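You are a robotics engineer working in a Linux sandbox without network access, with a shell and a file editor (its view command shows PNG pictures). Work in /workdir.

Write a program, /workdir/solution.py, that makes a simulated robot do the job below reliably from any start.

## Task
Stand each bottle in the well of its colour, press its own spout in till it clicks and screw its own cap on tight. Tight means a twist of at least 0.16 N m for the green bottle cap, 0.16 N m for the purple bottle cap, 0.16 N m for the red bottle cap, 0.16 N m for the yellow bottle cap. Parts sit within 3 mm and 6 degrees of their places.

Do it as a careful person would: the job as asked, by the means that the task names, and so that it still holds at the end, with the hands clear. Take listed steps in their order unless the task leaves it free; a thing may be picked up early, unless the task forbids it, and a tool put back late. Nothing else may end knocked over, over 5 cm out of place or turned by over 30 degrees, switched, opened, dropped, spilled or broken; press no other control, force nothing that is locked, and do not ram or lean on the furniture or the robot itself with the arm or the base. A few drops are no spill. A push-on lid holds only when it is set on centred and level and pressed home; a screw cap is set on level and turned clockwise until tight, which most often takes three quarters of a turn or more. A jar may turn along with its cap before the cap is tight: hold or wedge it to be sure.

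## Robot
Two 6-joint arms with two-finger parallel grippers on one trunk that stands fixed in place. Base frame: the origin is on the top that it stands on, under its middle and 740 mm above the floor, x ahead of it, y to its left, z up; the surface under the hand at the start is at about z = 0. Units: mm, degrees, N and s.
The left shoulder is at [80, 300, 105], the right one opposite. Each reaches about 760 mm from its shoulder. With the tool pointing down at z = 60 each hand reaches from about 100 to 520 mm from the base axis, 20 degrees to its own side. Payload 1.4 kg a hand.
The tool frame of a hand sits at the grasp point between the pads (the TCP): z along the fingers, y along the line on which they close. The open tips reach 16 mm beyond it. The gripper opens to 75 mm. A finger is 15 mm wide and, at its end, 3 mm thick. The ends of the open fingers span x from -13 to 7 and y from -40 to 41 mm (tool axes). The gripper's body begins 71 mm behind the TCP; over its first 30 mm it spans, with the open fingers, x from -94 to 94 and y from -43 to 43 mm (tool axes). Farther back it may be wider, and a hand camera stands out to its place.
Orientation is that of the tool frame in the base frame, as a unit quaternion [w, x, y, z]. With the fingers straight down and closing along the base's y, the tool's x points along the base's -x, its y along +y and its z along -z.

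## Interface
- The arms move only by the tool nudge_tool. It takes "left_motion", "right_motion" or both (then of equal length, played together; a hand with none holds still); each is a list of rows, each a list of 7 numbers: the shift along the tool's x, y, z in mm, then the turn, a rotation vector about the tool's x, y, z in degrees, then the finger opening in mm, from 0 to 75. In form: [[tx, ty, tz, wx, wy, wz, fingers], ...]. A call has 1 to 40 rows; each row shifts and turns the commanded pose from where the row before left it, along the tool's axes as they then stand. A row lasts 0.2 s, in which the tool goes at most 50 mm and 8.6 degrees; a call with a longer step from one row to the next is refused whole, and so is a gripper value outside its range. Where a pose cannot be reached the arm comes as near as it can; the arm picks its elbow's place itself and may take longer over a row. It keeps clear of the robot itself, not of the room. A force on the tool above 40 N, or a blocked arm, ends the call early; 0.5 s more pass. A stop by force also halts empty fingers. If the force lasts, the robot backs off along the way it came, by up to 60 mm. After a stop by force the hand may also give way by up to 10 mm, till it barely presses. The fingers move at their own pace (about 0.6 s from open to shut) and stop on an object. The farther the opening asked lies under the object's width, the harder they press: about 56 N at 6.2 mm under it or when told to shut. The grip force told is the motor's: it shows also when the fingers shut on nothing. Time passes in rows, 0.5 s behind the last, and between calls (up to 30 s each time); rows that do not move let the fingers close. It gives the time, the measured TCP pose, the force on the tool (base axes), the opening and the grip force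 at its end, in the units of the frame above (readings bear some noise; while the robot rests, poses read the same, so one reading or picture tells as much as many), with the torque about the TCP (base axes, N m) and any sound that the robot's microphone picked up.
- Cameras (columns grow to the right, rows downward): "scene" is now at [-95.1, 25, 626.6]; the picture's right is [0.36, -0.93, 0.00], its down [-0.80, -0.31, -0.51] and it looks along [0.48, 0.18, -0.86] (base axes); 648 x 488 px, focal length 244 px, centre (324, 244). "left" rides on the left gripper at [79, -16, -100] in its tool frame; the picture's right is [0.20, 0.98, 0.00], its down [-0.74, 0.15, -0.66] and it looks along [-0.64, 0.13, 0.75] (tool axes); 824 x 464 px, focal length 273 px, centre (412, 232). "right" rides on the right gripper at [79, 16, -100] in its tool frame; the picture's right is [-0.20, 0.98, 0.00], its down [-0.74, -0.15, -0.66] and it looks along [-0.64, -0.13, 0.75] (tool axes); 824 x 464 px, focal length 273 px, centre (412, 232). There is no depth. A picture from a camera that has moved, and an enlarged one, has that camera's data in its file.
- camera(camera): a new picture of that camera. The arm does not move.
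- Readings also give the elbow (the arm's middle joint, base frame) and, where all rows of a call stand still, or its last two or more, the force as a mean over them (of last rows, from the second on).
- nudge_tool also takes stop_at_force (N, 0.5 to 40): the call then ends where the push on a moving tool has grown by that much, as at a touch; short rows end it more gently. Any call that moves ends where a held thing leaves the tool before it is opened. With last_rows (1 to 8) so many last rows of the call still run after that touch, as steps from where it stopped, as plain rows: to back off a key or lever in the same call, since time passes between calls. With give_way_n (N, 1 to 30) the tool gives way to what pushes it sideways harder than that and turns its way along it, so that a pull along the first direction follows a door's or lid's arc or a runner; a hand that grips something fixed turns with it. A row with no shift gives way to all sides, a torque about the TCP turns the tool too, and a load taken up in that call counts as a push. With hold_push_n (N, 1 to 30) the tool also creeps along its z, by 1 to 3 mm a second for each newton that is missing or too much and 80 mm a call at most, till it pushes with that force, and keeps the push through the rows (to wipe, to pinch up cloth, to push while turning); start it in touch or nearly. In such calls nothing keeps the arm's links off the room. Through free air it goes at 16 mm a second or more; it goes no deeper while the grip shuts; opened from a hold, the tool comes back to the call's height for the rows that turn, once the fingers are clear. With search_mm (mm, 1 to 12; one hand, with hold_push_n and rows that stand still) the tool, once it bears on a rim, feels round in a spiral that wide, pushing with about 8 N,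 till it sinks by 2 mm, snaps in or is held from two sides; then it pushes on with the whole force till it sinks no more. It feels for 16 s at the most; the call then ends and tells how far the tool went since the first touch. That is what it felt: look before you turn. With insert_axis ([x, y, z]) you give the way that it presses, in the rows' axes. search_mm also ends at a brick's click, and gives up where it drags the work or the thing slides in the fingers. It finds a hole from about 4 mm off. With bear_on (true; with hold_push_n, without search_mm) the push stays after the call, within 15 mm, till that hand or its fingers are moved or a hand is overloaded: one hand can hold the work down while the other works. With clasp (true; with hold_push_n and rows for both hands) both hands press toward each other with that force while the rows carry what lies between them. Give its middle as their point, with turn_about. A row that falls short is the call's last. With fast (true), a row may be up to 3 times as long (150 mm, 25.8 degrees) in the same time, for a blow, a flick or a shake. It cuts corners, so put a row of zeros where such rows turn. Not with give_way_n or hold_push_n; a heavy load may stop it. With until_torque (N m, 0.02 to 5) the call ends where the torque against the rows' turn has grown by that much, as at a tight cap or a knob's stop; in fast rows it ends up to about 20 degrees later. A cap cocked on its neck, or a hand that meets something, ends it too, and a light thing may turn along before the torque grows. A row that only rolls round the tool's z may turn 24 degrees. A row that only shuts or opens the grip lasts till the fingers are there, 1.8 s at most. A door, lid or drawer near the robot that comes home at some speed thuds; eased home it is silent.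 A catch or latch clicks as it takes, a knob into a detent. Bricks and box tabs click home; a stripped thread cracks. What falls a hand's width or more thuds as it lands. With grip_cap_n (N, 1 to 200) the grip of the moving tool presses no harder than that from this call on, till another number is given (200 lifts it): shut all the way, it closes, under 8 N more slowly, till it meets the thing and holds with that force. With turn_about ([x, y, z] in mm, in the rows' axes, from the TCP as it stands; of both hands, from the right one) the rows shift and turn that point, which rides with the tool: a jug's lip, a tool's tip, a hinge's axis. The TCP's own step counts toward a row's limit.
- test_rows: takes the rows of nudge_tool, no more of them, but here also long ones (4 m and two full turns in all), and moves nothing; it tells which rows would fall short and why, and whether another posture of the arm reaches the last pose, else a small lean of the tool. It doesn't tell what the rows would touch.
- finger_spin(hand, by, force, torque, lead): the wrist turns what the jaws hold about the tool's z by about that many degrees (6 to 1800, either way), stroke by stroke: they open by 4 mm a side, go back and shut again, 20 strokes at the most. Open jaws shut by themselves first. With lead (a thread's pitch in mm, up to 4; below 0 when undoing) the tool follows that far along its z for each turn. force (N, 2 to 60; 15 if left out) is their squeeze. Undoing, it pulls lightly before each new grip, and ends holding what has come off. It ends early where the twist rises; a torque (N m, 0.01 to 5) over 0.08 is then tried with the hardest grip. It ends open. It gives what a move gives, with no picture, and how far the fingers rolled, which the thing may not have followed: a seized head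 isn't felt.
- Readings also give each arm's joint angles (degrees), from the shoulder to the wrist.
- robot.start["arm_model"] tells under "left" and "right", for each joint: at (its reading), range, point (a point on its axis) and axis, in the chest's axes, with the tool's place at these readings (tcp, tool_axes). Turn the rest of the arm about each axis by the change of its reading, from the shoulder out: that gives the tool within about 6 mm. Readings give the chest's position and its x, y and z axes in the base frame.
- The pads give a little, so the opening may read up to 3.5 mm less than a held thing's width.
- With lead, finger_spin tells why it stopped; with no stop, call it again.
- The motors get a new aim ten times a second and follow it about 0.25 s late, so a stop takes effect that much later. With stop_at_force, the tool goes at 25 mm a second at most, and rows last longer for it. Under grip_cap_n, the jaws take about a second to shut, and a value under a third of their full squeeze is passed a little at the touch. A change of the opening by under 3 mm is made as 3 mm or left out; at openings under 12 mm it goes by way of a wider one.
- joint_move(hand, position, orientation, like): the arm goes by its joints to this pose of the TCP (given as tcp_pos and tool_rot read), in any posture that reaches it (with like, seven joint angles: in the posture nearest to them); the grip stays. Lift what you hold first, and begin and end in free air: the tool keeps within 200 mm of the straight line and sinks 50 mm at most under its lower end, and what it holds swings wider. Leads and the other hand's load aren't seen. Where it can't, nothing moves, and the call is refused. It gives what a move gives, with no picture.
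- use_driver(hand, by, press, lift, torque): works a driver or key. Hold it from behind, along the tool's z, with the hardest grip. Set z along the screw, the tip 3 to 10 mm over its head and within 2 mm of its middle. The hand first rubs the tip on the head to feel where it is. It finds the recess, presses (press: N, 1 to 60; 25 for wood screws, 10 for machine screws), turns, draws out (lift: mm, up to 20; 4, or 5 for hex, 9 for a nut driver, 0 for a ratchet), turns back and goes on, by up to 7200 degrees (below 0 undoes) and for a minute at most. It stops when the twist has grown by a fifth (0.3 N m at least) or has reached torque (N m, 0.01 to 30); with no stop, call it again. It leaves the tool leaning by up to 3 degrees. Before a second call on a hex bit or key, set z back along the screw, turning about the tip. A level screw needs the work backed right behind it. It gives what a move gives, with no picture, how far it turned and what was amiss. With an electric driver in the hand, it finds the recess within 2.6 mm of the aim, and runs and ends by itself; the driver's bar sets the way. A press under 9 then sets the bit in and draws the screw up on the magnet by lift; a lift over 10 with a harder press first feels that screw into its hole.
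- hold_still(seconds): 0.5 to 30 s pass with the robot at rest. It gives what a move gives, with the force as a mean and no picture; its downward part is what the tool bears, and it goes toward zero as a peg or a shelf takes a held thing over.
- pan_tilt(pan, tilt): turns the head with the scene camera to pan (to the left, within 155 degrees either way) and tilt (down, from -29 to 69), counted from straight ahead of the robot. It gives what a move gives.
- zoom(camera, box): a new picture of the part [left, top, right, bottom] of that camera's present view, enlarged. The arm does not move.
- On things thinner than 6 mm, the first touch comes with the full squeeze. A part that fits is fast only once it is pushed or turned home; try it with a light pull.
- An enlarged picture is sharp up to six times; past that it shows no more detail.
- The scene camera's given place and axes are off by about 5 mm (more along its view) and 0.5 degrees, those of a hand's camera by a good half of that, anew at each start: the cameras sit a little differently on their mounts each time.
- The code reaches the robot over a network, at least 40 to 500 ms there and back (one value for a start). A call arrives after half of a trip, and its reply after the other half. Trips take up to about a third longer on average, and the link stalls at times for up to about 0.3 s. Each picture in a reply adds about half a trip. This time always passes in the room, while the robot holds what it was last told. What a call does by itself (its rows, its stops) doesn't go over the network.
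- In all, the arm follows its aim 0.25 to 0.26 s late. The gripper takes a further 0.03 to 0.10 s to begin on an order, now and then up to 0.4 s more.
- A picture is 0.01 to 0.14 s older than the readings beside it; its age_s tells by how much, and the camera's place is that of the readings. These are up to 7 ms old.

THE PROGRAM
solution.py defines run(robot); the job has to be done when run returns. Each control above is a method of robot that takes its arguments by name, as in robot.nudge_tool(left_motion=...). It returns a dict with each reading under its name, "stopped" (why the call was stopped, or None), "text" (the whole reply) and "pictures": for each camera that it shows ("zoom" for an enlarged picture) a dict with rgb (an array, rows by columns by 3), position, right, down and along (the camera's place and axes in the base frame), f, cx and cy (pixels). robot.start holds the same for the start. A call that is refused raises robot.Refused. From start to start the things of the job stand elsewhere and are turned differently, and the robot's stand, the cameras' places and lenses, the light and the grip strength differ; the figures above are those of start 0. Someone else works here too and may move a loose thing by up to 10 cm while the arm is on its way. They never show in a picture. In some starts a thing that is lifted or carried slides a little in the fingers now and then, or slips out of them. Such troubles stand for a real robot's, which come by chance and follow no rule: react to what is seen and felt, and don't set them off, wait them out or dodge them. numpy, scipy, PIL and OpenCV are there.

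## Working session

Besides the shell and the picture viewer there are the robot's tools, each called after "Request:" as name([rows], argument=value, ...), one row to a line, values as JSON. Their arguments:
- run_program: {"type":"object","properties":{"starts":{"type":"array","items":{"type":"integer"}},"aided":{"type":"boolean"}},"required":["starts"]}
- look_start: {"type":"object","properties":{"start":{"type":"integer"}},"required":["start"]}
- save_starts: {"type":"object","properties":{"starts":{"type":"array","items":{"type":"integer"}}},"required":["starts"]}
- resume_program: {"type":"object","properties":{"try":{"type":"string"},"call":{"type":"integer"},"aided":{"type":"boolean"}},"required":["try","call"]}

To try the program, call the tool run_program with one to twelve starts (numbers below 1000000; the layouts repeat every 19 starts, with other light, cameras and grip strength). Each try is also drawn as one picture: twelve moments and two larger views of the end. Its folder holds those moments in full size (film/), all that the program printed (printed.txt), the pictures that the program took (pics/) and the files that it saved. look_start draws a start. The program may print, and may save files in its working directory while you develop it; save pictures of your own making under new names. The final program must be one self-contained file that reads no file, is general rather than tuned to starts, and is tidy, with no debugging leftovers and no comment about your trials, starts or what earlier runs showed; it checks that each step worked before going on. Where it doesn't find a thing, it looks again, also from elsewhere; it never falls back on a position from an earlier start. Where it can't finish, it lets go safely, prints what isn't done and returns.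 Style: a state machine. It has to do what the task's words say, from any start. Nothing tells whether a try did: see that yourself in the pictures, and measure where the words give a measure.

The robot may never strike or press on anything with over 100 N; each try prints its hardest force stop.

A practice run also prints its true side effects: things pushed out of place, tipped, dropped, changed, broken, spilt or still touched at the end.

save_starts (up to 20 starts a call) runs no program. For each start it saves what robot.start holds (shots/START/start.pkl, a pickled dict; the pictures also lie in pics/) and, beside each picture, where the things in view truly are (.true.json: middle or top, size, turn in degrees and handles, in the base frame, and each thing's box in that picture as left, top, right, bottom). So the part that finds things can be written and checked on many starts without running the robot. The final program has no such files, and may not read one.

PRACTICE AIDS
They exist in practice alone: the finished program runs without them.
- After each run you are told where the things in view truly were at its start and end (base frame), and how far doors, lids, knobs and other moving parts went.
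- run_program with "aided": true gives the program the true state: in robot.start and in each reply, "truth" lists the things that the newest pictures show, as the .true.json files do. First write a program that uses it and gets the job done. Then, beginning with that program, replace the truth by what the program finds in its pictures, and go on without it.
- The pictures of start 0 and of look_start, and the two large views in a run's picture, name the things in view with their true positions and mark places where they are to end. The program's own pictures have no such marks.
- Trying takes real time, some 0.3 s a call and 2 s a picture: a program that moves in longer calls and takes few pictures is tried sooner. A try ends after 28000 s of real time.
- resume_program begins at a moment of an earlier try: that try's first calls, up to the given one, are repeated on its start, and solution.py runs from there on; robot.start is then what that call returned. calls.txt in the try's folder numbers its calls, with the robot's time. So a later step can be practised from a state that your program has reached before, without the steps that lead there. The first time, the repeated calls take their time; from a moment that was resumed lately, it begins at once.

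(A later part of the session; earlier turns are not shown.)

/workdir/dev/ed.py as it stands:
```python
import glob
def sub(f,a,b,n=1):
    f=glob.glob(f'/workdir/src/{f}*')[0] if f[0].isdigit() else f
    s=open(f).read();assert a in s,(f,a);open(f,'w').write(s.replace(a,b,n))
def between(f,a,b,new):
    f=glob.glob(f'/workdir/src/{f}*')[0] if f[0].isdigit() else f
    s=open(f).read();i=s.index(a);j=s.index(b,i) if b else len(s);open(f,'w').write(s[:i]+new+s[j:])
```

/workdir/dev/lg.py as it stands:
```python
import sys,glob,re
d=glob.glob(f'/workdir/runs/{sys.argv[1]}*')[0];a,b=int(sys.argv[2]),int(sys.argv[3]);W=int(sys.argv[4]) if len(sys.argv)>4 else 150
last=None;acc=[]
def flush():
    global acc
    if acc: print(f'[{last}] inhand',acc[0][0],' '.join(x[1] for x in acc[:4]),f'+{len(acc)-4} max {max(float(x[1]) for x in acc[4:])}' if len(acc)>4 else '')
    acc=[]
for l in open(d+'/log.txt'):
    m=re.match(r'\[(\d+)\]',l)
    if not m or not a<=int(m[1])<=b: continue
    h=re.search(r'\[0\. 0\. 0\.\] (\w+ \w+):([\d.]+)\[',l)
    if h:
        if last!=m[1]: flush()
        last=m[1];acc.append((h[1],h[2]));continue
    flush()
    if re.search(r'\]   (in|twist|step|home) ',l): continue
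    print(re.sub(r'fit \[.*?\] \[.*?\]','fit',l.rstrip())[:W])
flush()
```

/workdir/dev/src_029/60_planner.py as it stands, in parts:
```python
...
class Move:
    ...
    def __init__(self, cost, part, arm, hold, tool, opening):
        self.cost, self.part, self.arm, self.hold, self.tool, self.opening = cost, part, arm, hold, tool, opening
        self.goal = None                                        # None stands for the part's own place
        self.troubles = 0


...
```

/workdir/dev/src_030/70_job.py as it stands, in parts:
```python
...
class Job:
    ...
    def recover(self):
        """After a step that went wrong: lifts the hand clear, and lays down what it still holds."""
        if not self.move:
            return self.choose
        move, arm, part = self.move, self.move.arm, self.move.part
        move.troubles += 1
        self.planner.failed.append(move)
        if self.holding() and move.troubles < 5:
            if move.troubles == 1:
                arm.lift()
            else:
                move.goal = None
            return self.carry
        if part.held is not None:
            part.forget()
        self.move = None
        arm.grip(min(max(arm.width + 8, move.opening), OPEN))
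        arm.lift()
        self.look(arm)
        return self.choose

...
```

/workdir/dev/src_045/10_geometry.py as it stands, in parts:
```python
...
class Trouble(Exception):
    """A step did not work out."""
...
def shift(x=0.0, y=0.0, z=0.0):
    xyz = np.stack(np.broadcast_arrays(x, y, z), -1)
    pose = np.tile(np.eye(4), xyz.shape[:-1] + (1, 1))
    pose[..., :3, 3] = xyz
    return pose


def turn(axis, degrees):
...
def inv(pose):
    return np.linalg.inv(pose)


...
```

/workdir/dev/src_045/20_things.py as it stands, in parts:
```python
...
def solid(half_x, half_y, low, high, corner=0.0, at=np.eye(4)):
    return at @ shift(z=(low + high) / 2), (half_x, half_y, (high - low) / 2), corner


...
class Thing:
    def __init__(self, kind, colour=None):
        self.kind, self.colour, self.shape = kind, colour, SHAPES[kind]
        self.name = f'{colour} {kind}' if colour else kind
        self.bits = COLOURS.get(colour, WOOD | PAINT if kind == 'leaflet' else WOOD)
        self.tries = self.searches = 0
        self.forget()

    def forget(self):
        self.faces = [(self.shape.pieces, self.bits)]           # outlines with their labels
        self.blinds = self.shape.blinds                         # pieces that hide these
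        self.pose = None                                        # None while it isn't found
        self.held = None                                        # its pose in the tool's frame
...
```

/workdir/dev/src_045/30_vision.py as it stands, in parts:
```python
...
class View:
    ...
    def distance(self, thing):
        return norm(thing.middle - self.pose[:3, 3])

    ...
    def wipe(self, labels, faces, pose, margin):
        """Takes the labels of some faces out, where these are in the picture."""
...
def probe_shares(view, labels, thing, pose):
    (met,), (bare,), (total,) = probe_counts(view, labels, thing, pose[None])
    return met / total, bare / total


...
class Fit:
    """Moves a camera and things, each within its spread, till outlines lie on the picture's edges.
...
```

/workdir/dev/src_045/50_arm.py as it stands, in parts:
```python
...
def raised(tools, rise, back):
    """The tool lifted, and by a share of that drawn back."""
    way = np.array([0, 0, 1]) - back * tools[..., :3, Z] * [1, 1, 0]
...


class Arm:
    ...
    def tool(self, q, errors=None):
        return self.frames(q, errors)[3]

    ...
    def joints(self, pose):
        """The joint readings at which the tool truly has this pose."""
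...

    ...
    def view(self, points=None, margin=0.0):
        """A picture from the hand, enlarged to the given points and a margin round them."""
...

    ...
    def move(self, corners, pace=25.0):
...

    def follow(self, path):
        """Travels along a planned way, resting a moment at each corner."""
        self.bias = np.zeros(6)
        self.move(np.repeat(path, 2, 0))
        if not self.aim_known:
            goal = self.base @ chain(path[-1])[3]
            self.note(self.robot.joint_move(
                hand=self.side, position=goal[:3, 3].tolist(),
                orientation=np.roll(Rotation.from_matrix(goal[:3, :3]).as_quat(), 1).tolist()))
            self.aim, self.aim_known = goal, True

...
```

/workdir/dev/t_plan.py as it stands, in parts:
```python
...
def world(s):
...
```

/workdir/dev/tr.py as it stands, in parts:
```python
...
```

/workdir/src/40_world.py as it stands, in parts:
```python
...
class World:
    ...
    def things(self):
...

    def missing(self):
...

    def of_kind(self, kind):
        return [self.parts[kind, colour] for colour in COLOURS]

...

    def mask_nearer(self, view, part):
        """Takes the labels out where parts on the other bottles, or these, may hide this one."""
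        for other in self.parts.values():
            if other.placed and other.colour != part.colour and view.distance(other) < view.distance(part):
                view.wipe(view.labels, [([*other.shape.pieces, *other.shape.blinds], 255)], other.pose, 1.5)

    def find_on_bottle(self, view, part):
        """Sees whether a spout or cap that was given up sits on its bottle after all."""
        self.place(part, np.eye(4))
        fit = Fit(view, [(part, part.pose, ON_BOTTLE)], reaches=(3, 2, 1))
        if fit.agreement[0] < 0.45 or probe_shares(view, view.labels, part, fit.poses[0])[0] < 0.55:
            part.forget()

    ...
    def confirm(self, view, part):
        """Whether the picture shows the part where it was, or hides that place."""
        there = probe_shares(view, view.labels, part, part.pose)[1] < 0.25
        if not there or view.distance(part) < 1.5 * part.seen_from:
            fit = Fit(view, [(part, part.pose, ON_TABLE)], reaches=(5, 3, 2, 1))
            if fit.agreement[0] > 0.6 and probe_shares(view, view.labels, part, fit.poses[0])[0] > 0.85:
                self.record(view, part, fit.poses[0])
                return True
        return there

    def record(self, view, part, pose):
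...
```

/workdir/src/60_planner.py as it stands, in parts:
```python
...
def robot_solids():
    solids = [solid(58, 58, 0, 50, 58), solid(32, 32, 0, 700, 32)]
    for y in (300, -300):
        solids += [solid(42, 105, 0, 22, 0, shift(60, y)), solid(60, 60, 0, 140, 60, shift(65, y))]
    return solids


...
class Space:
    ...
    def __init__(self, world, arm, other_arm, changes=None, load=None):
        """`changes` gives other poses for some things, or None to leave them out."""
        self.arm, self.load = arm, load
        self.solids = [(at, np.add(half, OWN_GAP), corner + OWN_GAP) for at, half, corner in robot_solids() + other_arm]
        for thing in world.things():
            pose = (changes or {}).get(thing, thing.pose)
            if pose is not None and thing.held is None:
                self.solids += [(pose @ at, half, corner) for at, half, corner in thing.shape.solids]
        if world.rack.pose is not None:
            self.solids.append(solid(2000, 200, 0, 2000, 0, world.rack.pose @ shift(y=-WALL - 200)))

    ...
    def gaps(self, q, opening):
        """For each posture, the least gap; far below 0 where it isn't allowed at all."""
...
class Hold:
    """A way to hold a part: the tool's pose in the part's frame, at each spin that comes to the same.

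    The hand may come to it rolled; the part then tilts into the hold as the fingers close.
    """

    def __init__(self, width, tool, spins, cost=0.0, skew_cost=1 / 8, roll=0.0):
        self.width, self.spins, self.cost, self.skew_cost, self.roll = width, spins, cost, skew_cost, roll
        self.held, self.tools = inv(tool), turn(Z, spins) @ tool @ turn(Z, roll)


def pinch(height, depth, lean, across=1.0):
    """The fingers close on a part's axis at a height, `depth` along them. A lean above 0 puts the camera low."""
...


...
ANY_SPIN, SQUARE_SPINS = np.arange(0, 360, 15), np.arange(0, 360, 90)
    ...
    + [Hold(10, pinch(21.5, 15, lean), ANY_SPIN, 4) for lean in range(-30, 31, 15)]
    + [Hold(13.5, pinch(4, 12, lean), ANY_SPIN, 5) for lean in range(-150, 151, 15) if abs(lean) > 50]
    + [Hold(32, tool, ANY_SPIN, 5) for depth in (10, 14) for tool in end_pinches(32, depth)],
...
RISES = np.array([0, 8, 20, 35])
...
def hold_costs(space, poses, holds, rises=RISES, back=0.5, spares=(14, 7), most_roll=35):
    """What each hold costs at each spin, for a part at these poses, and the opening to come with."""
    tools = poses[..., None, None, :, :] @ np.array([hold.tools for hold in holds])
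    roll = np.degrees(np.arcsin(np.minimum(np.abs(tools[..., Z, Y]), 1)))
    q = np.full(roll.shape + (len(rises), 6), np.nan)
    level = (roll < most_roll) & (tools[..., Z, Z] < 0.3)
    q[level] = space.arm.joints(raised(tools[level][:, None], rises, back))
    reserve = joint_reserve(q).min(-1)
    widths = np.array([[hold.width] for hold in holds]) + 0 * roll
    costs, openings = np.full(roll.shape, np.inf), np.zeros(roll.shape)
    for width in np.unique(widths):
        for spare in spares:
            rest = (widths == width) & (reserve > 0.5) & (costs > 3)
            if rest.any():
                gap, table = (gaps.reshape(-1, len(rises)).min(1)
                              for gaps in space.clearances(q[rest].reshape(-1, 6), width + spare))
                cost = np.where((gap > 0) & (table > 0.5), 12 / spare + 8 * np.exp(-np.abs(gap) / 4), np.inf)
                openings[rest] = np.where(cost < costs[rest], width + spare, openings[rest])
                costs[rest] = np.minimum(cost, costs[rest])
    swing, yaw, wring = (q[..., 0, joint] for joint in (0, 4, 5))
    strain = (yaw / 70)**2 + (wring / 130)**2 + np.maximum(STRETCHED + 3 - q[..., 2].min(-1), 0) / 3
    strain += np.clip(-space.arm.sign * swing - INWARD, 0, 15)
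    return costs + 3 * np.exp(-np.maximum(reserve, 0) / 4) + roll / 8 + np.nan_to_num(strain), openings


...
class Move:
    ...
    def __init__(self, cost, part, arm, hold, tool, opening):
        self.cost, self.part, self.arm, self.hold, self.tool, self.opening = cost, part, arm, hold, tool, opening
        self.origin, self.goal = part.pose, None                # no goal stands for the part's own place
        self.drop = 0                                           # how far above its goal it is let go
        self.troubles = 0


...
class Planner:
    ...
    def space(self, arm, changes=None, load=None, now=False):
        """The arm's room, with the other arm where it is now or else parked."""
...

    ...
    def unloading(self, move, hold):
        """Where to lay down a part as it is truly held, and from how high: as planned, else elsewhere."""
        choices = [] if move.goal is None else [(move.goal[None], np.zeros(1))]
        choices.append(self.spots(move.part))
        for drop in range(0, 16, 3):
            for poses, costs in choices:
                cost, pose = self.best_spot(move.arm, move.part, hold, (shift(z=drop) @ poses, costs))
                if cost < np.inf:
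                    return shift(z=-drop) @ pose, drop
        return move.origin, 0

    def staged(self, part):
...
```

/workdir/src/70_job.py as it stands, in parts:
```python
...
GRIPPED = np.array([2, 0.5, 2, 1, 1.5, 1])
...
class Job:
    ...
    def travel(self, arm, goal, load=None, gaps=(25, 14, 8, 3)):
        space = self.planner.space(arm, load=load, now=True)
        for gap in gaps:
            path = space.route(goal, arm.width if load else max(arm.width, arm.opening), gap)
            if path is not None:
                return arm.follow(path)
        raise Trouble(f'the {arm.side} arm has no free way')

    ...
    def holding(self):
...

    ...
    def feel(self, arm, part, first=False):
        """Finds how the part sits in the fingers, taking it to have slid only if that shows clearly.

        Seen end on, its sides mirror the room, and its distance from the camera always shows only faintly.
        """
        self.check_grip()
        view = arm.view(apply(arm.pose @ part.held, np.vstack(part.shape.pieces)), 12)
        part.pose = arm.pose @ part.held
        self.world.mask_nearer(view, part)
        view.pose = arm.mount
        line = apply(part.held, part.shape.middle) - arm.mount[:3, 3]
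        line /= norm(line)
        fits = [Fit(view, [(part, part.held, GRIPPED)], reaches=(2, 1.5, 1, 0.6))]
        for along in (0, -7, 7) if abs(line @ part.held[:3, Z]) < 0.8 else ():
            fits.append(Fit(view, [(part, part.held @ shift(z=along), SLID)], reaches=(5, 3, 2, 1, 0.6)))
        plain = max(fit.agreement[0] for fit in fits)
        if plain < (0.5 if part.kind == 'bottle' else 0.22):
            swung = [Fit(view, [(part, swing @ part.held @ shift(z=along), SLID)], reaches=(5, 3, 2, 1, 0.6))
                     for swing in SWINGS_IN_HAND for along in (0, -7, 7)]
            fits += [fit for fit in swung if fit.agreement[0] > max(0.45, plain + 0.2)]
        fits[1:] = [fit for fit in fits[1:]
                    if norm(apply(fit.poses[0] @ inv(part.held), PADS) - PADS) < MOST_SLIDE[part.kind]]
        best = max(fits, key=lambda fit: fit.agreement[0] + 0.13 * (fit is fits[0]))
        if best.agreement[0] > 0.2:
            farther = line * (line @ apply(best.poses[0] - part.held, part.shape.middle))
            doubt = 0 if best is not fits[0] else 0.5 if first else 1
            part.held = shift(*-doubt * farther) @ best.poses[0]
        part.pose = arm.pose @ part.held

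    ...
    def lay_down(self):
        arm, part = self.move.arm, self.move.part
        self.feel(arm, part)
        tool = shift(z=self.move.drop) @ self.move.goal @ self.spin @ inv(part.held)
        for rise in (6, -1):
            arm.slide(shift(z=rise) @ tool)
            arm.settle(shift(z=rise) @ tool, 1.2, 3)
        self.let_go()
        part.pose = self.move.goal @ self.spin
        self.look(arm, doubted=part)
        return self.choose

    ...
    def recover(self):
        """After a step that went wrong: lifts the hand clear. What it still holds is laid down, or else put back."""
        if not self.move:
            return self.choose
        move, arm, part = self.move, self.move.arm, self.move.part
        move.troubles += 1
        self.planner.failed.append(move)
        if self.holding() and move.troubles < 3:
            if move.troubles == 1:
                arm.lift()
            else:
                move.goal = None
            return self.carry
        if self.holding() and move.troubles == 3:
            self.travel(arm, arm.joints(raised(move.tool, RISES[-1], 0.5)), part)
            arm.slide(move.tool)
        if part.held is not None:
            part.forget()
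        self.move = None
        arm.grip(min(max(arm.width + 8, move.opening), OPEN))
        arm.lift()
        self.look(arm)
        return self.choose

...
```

```bash
cd /workdir && cat > /tmp/e3.py <<'EOF'
exec(open('/workdir/dev/ed.py').read())
# ghosts
sub('20','''        self.tries = self.searches = 0
        self.forget()

    def forget(self):
''','''        self.tries = self.searches = 0
        self.pose = self.held = None
        self.forget()

    def forget(self):
        self.last_pose = self.pose if self.held is None else None       # where it may still be
''')
sub('40','''    def of_kind(self, kind):''','''    def obstacles(self):
        """The things to keep off with their poses, the missing ones where they were last."""
        return {thing: thing.last_pose if thing.pose is None else thing.pose for thing in self.things() + self.missing()}

    def of_kind(self, kind):''')
sub('60','''        for thing in world.things():
            pose = (changes or {}).get(thing, thing.pose)
            if pose''','''        for thing, pose in {**world.obstacles(), **(changes or {})}.items():
            if pose''')
# occlusion
between('40','    def mask_nearer','    def find_on_bottle','''    def unhidden(self, view, part):
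        """The picture's labels, taken out where nearer parts of other colours may hide this one."""
        labels = view.labels.copy()
        for other in self.things():
            if other.colour not in (None, part.colour) and view.distance(other) < view.distance(part):
                view.wipe(labels, [([*other.shape.pieces, *other.shape.blinds], 255)], other.pose, 1.5)
        return labels

''')
sub('40','''                return True
        return there
''','''                return True
        return there or probe_shares(view, self.unhidden(view, part), part, part.pose)[1] < 0.25
''')
sub('70','self.world.mask_nearer(view, part)','view.labels = self.world.unhidden(view, part)',2)
# end on
sub('70','''        fits = [Fit(view, [(part, part.held, GRIPPED)], reaches=(2, 1.5, 1, 0.6))]
        for along in (0, -7, 7) if abs(line @ part.held[:3, Z]) < 0.8 else ():''','''        side_on = abs(line @ part.held[:3, Z]) < 0.8
        fits = [Fit(view, [(part, part.held, GRIPPED)], reaches=(2, 1.5, 1, 0.6))]
        for along in (0, -7, 7) if side_on else ():''')
sub('70',"if plain < (0.5 if part.kind == 'bottle' else 0.22):","if plain < (0.5 if part.kind == 'bottle' and side_on else 0.22):")
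# laying down
sub('60',"        return move.origin, 0\n","        raise Trouble(f'the {move.part.name} cannot be laid down as it is held')\n")
sub('60',"        self.origin, self.goal = part.pose, None                # no goal stands for the part's own place",
         "        self.goal = None                                        # None stands for the part's own place")
sub('70','''        tool = shift(z=self.move.drop) @ self.move.goal @ self.spin @ inv(part.held)
''','''        tool = shift(z=self.move.drop) @ self.move.goal @ self.spin @ inv(part.held)
        if self.planner.space(arm).gaps(arm.joints(tool[None]), arm.width)[0] < -2:
            raise Trouble(f'the {part.name} has slid too far to be laid down here')
''')
sub('70','''        if self.holding() and move.troubles == 3:
            self.travel(arm, arm.joints(raised(move.tool, RISES[-1], 0.5)), part)
''','''        if self.holding() and move.troubles < 5:
            self.travel(arm, arm.joints(raised(move.tool, RISES[-1], 0.5)), part if move.troubles == 3 else None)
''')
# pace
sub('50','''    def follow(self, path):''','''    def follow(self, path, pace=25.0):''')
sub('50','self.move(np.repeat(path, 2, 0))','self.move(np.repeat(path, 2, 0), pace)')
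sub('70','return arm.follow(path)','return arm.follow(path, 12.0 if load else 25.0)')
# the trunk
sub('60','''    solids = [solid(58, 58, 0, 50, 58), solid(32, 32, 0, 700, 32)]''','''    solids = [solid(50, 50, 0, 62, 50), solid(32, 32, 0, 700, 32), solid(20, 20, 0, 600, 20, shift(z=100) @ turn(Y, -12))]''')
# the plug
sub('60','''    The hand may come to it rolled; the part then tilts into the hold as the fingers close.
    """

    def __init__(self, width, tool, spins, cost=0.0, skew_cost=1 / 8, roll=0.0):
        self.width, self.spins, self.cost, self.skew_cost, self.roll = width, spins, cost, skew_cost, roll
''','''    The hand may come to it rolled; the part then tilts into the hold as the fingers close.
    The span is what the open fingers have to pass, if that is more than the width they close on.
    """

    def __init__(self, width, tool, spins, cost=0.0, skew_cost=1 / 8, roll=0.0, span=None):
        self.width, self.span, self.spins, self.roll = width, span or width, spins, roll
        self.cost, self.skew_cost = cost, skew_cost
''')
sub('60','''Hold(13.5, pinch(4, 12, lean), ANY_SPIN, 5) for''','''Hold(13.5, pinch(4, 12, lean), ANY_SPIN, 5, span=20.4) for''')
sub('60','widths = np.array([[hold.width] for hold in holds])','widths = np.array([[hold.span] for hold in holds])')
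EOF
python /tmp/e3.py && grep -n "origin" src/*.py | grep -v '"""\|A part' ; python dev/lg.py 046_start159 186 232; python dev/tr.py 046_start159 194 214
```

```text
[186] fit rack:0.73 green bottle:0.35 purple bottle:0.46 red bottle:0.64 purple cap:0.60
[186] fit red bottle:0.66
[186]   inspect red bottle 1.0 0.0 0.66 -0.7
[186] == choose t=0 cpu=28
[188] fit rack:0.43 board:0.61 green bottle:0.37 purple bottle:0.41 red bottle:0.35 yellow bottle:0.65 green cap:0.94 purple cap:0.90 red cap:0.95 yel
[188] == approach yellow bottle left stage cost 8.2 w21.5 o35.5 pitch 13 t=0 cpu=33
[191] fit yellow bottle:0.90
[194] fit yellow bottle:0.34
[194] == grasp yellow bottle left stage cost 4.9 w21.5 o35.5 pitch 13 t=0 cpu=33
[207] grasp: the fingers closed to 0.0 mm on the yellow bottle
[207] == recover t=355 cpu=33
[210] fit yellow bottle:0.56
[210] == choose t=0 cpu=33
[212] fit rack:0.43 board:0.59 green bottle:0.38 purple bottle:0.43 red bottle:0.34 yellow bottle:0.63 green cap:0.91 purple cap:0.91 red cap:0.95 yel
[212] == approach yellow bottle left stage cost 8.2 w21.5 o35.5 pitch 20 t=0 cpu=38
[215] fit
[218] fit yellow bottle:0.63
[218] == grasp yellow bottle left stage cost 4.9 w21.5 o35.5 pitch 20 t=0 cpu=38
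tool [750.9 366.8  85.2] z [ 1.   0.1 -0.2] q [  5.9  54.7 -22.9 -19.1  -3.4   1.6] part [760.5 367.3  -0. ] [-0.  0.  1.]
195 l 4 t 340.9 off [-25.2  -0.1 -22.3  -0.4   0.6   0. ] F [2.6, -0.1, -0.4] w 35.0  
196 l 2 t 342.0 off [-29.3  -0.1 -23.9  -0.3   0.2   0.1] F [1.2, 0.2, -1.0] w 35.0  
197 l 4 t 343.5 off [-20.8   0.9 -16.5   0.    0.    0.1] F [-2.8, 0.0, 0.2] w 35.0  
198 l 2 t 344.6 off [-20.3   0.9 -15.6   0.1  -0.1   0.2] F [-2.3, -0.7, -0.3] w 35.0  
199 l 2 t 345.6 off [-21.7   0.5 -14.5   0.   -0.7  -0. ] F [7.6, 0.6, -0.7] w 35.0  
200 l 2 t 346.7 off [-18.4  -0.3 -14.2   0.1  -0.4  -0.1] F [0.1, -0.1, -0.2] w 35.0  
201 l 2 t 347.8 off [-18.3   0.2 -14.2   0.1  -0.4  -0.1] F [0.0, -0.4, 0.0] w 35.0  
202 l 4 t 349.3 off [-1.1  0.9 -3.7 -0.3  0.4 -0.2] F [-1.3, -1.1, 1.1] w 35.0  
203 l 2 t 350.4 off [-5.3  0.1 -2.5 -0.1 -0.2  0. ] F [-2.7, 0.2, 0.8] w 35.0  
204 l 2 t 351.5 off [-4.2  0.3 -2.7 -0.1 -0.2  0. ] F [6.4, 0.2, -0.5] w 35.0  
205 l 2 t 352.6 off [ 0.2  0.5 -1.3 -0.1  0.   0. ] F [-2.8, -0.8, 0.0] w 35.0  
206 l 2 t 353.7 off [-0.4  0.9  0.1 -0.1 -0.2  0. ] F [4.6, 0.4, 1.3] w 35.0  
207 l 3 t 355.2 off [-0.1  0.6  0.3 -0.1  0.   0. ] F [0.4, 0.0, 0.2] w 0.0  
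208 l 3 t 356.7 off [-0.7  0.7  0.5 -0.1 -0.4  0. ] F [-1.0, -0.5, 0.5] w 35.0  
209 l 6 t 358.6 off [-26.1   0.5  -4.9   0.    0.4  -0. ] F [-0.6, 0.4, -1.1] w 35.0  
211 l 31 t 365.8 off [  19.5  124.4 -604.5  -42.    55.8  -40.7] F [1.3, 1.1, 0.7] w 35.0  
213 l 3 t 372.2 off [  19.7  124.7 -605.   -42.    55.8  -40.7] F [0.1, 0.0, -0.5] w 74.9  
214 l 28 t 378.5 off [-46.1   4.8 -84.1  -0.4   7.3   0. ] F [-1.8, 0.1, -0.1] w 74.9  
```

```bash
cd /workdir && ls && ls src dev && wc -l src/* && python build.py && wc -l solution.py
```

```text
build.py
data
dev
pics
runs
shots
solution.py
src
start0
v
dev:
ba.pkl
ba.py
c0.py
collect.py
debug.py
ed.py
err.py
err2.py
g0.py
g1.py
k0.py
kin.py
l0.py
lg.py
lib.py
mont.py
p1.py
p2.py
p3.py
pairs.py
pm.py
show.sh
sol_023.py
sol_030.py
src_023
src_029
src_030
src_037
src_045
st.py
synth.py
t_b.py
t_cap.py
t_far.py
t_far10.py
t_far2.py
t_far3.py
t_far4.py
t_far5.py
t_far6.py
t_far7.py
t_far8.py
t_far9.py
t_feel.py
t_feel2.py
t_feel3.py
t_feelv.py
t_first.py
t_gstat.py
t_kind.py
t_look.py
t_lying.py
t_map.py
t_mount.py
t_neck.py
t_occ.py
t_plan.py
t_plan2.py
t_plan3.py
t_press.py
t_reach.py
t_seq.py
t_skew.py
t_slips.py
t_survey.py
t_tilt.py
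t_way.py
t_way2.py
tr.py
vis.py
x1.py
x_cap.py
x_drop.py
x_far.py
x_foot.py
x_grid.py
x_screw.py
x_search.py
x_touch.py

src:
10_geometry.py
20_things.py
30_vision.py
40_world.py
50_arm.py
60_planner.py
70_job.py
   109 src/10_geometry.py
   144 src/20_things.py
   319 src/30_vision.py
   233 src/40_world.py
   248 src/50_arm.py
   444 src/60_planner.py
   515 src/70_job.py
  2012 total
2107 solution.py
```

```bash
cd /workdir && cat src/10_geometry* src/20_things*
```

```text
"""Stands four bottles in their wells, presses their spouts in and screws their caps on.

Lengths are in mm, angles in degrees. Poses are 4 x 4 matrices, and most functions take
whole stacks of them.
"""
from itertools import permutations

import cv2
import numpy as np
from scipy.sparse.csgraph import dijkstra
from scipy.spatial.transform import Rotation

RNG = np.random.default_rng(0)


class Trouble(Exception):
    """A step did not work out."""


# ---------------------------------------------------------------- poses and kinematics

X, Y, Z = range(3)


def shift(x=0.0, y=0.0, z=0.0):
    xyz = np.stack(np.broadcast_arrays(x, y, z), -1)
    pose = np.tile(np.eye(4), xyz.shape[:-1] + (1, 1))
    pose[..., :3, 3] = xyz
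    return pose


def turn(axis, degrees):
    angle = np.radians(degrees)
    i, j = (axis + 1) % 3, (axis + 2) % 3
    pose = np.tile(np.eye(4), np.shape(angle) + (1, 1))
    pose[..., i, i] = pose[..., j, j] = np.cos(angle)
    pose[..., j, i], pose[..., i, j] = np.sin(angle), -np.sin(angle)
    return pose


def make_pose(rotation, position):
    pose = shift(*np.transpose(position))
    pose[..., :3, :3] = rotation.as_matrix()
    return pose


def twist(step):
    """The pose for a shift and a rotation vector."""
    return make_pose(Rotation.from_rotvec(step[..., 3:], degrees=True), step[..., :3])


def untwist(pose):
    rotation = Rotation.from_matrix(pose[..., :3, :3]).as_rotvec(degrees=True)
    return np.concatenate([pose[..., :3, 3], rotation], -1)


def nudged(pose, step, pivot):
    """The pose after a step in the axes of its parent frame, turning about the pivot."""
    return shift(*pivot) @ twist(step) @ shift(*-pivot) @ pose


def inv(pose):
    return np.linalg.inv(pose)


def apply(pose, points):
    points = np.asarray(points, float)
    moved = np.atleast_2d(points) @ np.swapaxes(pose[..., :3, :3], -1, -2) + pose[..., None, :3, 3]
    return moved[..., 0, :] if points.ndim == 1 else moved


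def norm(vectors):
    return np.linalg.norm(vectors, axis=-1)


def tilt(pose):
    """The angle between a pose's z and the vertical."""
    return np.degrees(np.arccos(np.clip(pose[..., 2, 2], -1, 1)))


def grid(*axes):
    """All combinations of the given values, one to a row."""
    return np.stack(np.meshgrid(*axes, indexing='ij'), -1).reshape(-1, len(axes)).astype(float)


def chain(q):
    """The frames of upper arm, forearm, wrist and tool in an arm's own frame."""
    q = np.moveaxis(np.asarray(q, float), -1, 0)
    upper = turn(Z, q[0]) @ shift(20) @ turn(Y, q[1])
    fore = upper @ shift(z=264) @ turn(Y, q[2])
    wrist = fore @ shift(245, 0, 60) @ turn(Y, q[3])
    tool = wrist @ shift(74) @ turn(Z, q[4]) @ turn(X, q[5]) @ shift(166.3, 0, -44) @ turn(Y, 90)
    return upper, fore, wrist, tool


def solve_chain(tool):
    """The joint angles for a tool pose in an arm's own frame; where it is too far, the elbow is straight."""
    x, y, z = np.moveaxis(apply(tool, [-44, 0, -166.3]), -1, 0)
    swing = np.degrees(np.arctan2(y, x))
    hand = turn(Z, -swing) @ tool @ turn(Y, -90)
    pitch = np.arctan2(-hand[..., 2, 0], hand[..., 0, 0])
    out, up = np.hypot(x, y) - 20 - 74 * np.cos(pitch), z + 74 * np.sin(pitch)
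    span, fore = np.hypot(out, up), np.hypot(245, 60)
    span = np.clip(span, 264 - fore + 1, 264 + fore - 1e-3)
    shoulder = np.arctan2(out, up) - np.arccos((264**2 + span**2 - fore**2) / (2 * 264 * span))
    elbow = np.arccos((span**2 - 264**2 - fore**2) / (2 * 264 * fore)) - np.arctan2(245, 60)
    return np.degrees(np.stack([
        np.radians(swing), shoulder, elbow, pitch - shoulder - elbow,
        np.arcsin(np.clip(hand[..., 1, 0], -1, 1)), np.arctan2(-hand[..., 1, 2], hand[..., 1, 1])], -1))


# ---------------------------------------------------------------- the things of the job

COLOURS = {'green': 1, 'purple': 2, 'red': 4, 'yellow': 8}      # bits of a picture's labels
PAINT, WOOD, DARK, PLAIN = 15, 16, 32, 64

RACK_TOP, WELL_FLOOR, WELL_X = 31.5, 8.0, (108.0, 36.0, -36.0, -108.0)
NECK_TOP, PLUG_LENGTH = 88.0, 9.7
RESTS_AT = {'bottle': 0.0, 'spout': 80.0, 'cap': 80.0}          # above the bottle's base, when just set on
ENDS_AT = {'bottle': 0.0, 'spout': 78.3, 'cap': 71.0}           # and when pressed or screwed home
WAY_IN = {'bottle': 23.5, 'spout': 8.0, 'cap': 31.0}            # from first touch to the rest
HOME = {'bottle': 12.0, 'spout': 4.0, 'cap': 4.0}               # this near its rest it has found its way in
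PITCH = 3.0                                                     # of the caps' thread
MOST_TRIES = 12                                                 # for each part
TABLE = np.array([680, 430])                                    # how far it runs from the rack's middle
WALL = 465.0                                                    # no wall is nearer behind the rack
SHEET = turn(X, 62)                                             # the leaflet leans back


def prism(half_x, half_y, corner, low, high, taper=1.0):
    """The vertices of an upright prism with rounded corners; all corner, it is a cylinder."""
    angle = (np.arange(48) + 0.5) * np.pi / 24
    around = np.column_stack([np.cos(angle), np.sin(angle)])
    ring = np.sign(around) * [half_x - corner, half_y - corner] + corner * around
    return np.vstack([np.insert(ring, 2, low, 1), np.insert(ring * taper, 2, high, 1)])


def rod(radius, low, high, top_radius=None):
    return prism(radius, radius, radius, low, high, (top_radius or radius) / radius)


def probes(points, bits=0, normal=(0, 0, 0)):
    """Points that show these labels (0: the thing's own colour) when they face a camera."""
    return np.array([[*point, *normal, bits] for point in points], float)


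def solid(half_x, half_y, low, high, corner=0.0, at=np.eye(4)):
    return at @ shift(z=(low + high) / 2), (half_x, half_y, (high - low) / 2), corner


class Shape:
    """Convex pieces that give the outline, probes to search with, and solids to keep off.

    A part's origin is the middle of its lower end, as it is when fitted. Its rests are the poses
    in which it can stand or lie on the table, leaning as given; the usual one comes first.
    """

    def __init__(self, pieces, probe_list, solids, height=0.0, radius=0.0, leans=(), blinds=()):
        self.pieces, self.probes, self.solids = pieces, np.vstack(probe_list), solids
        self.height, self.radius, self.blinds = height, radius, blinds
        self.middle = np.array([0, 0, height / 2])
        poses = turn(Y, leans) @ shift(z=-height / 2)
        self.rests = [shift(z=-apply(pose, np.vstack(pieces))[:, Z].min()) @ pose for pose in poses]


def bottle_shape():
    marks = [probes([[0, 0, 86], [0, 0, 80]], PLAIN | DARK)]
    for side in turn(Z, [0, 90, 180, 270]):
        marks += [probes(apply(side, grid([18], [-15, 0, 15], [3, 14, 26, 65])), 0, side[:3, 0]),
                  probes(apply(side, grid([18], [-11, 11], [35])), PLAIN | DARK, side[:3, 0]),
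                  probes(apply(side, grid([16], [-15, -8, 0, 8, 15], [69.5])), 0, side[:3, :3] @ [0.5, 0, 0.7])]
    return Shape([prism(18, 18, 2.4, 0, 69.5)], marks,
                 [solid(18, 18, 0, 70, 2), solid(12, 12, 70, NECK_TOP, 12)], NECK_TOP, 18,
                 (0, 90), blinds=[rod(13, 70, NECK_TOP + 1)])


def spout_shape():
    pieces = [np.vstack([rod(5.75, 0, 0), rod(6.75, 1, PLUG_LENGTH)]),
              rod(10.2, PLUG_LENGTH, 18.8), rod(5.75, 18.8, 32, 1.8)]
    inner = [rod(5.6, 1.2, 6)[::8], rod(9, 10.8, 17.7)[::6], rod(3.8, 22, 30.5, 1)[::12]]
    return Shape(pieces, [probes(np.vstack(inner))],
                 [solid(7, 7, 0, 10, 7), solid(10.2, 10.2, 10, 19, 10.2), solid(4, 4, 19, 32, 4)],
                 32, 10.3, (90, 0, 122.5, 68.4))


def cap_shape():
    inner = [rod(14.5, 1.5, 42.5)[::6], rod(14.5, 15, 29)[::8], rod(6, 12, 32)[::12]]
    return Shape([np.vstack([rod(15.85, 0, 43), rod(14.85, 44, 44)])], [probes(np.vstack(inner))],
                 [solid(16, 16, 0, 44, 16)], 44, 16, (90, 0))


def rack_shape():
    between = (142, 72, 0, -72, -142)
    top = [probes(grid(np.linspace(-140, 140, 9), [-30], [RACK_TOP]), WOOD),
           probes(grid(between, [-15, 5, 30], [RACK_TOP]), WOOD),
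           probes(grid(np.add.outer(WELL_X, [-20, 0, 20]).ravel(), [28], [RACK_TOP]), PAINT)]
    rails = [solid(144.6, 7.4, 0, RACK_TOP, at=shift(y=y)) for y in (-26.3, 26.3)]
    blocks = [solid(17.1, 33, 0, RACK_TOP, at=shift(x)) for x in between[1:-1]]
    ends = [solid(8.8, 33, 0, RACK_TOP, at=shift(x)) for x in (-135.8, 135.8)]
    return Shape([grid([-144.6, 144.6], [-33.7, 33.7], [0, RACK_TOP])], top,
                 rails + blocks + ends + [solid(168, 14, 0, WELL_FLOOR)], RACK_TOP)


def board_shape():
    top = probes(grid(np.linspace(-96, 96, 7), [-21, 21], [15]), WOOD)
    around = probes(np.vstack([grid([-80, 0, 80], [-40, 40], [15]), grid([-115, 115], [0], [15])]), PLAIN)
    return Shape([grid([-100, 100], [-25, 25], [0, 15])], [top, around], [solid(100, 25, 0, 15)], 15)


def leaflet_shape():
    """The leaflet is known by the three racks drawn on it; its origin is under its front edge."""
    drawn = [np.linspace(start, end, 8) for start, end in (
        ([-181, 209, 0], [-88, 192, 0]), ([-51, 61, 0], [47, 46, 0]), ([85, 64, 0], [183, 64, 0]))]
    blank = [line[::2] + [0, up, 0] for line, up in zip(drawn + drawn[::2], (-20, -21, -18, 20, 18))]
    return Shape([apply(SHEET, grid([-210, 210], [0, 300], [0]))],
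                 [probes(apply(SHEET, np.vstack(drawn * 2)), PAINT | WOOD),
                  probes(apply(SHEET, np.vstack(blank)), PLAIN)],
                 [solid(215, 155, -50, 4, at=SHEET @ shift(y=150)), solid(215, 60, 0, 150, at=shift(y=140))])


SHAPES = {'fingers': Shape([], [probes([[0, 0, 0]])], []),
          'bottle': bottle_shape(), 'spout': spout_shape(), 'cap': cap_shape(),
          'rack': rack_shape(), 'board': board_shape(), 'leaflet': leaflet_shape()}
TAG = grid([-23.8, 23.8], [22.3, 34.1], [10.8, 31.9])


class Thing:
    def __init__(self, kind, colour=None):
        self.kind, self.colour, self.shape = kind, colour, SHAPES[kind]
        self.name = f'{colour} {kind}' if colour else kind
        self.bits = COLOURS.get(colour, WOOD | PAINT if kind == 'leaflet' else WOOD)
        self.tries = self.searches = 0
        self.pose = self.held = None
        self.forget()

    def forget(self):
        self.last_pose = self.pose if self.held is None else None       # where it may still be
        self.faces = [(self.shape.pieces, self.bits)]           # outlines with their labels
        self.blinds = self.shape.blinds                         # pieces that hide these
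        self.pose = None                                        # None while it isn't found
        self.held = None                                        # its pose in the tool's frame
        self.seen_from = np.inf                                 # how far off the camera was that placed it
        self.evidence = 0.0                                     # for which end of a cap is open
        self.placed = False                                     # in its well, or on its bottle
        self.done = False

    @property
    def pending(self):
        return not self.done and self.tries < MOST_TRIES

    @property
    def middle(self):
        return apply(self.pose, self.shape.middle)
```

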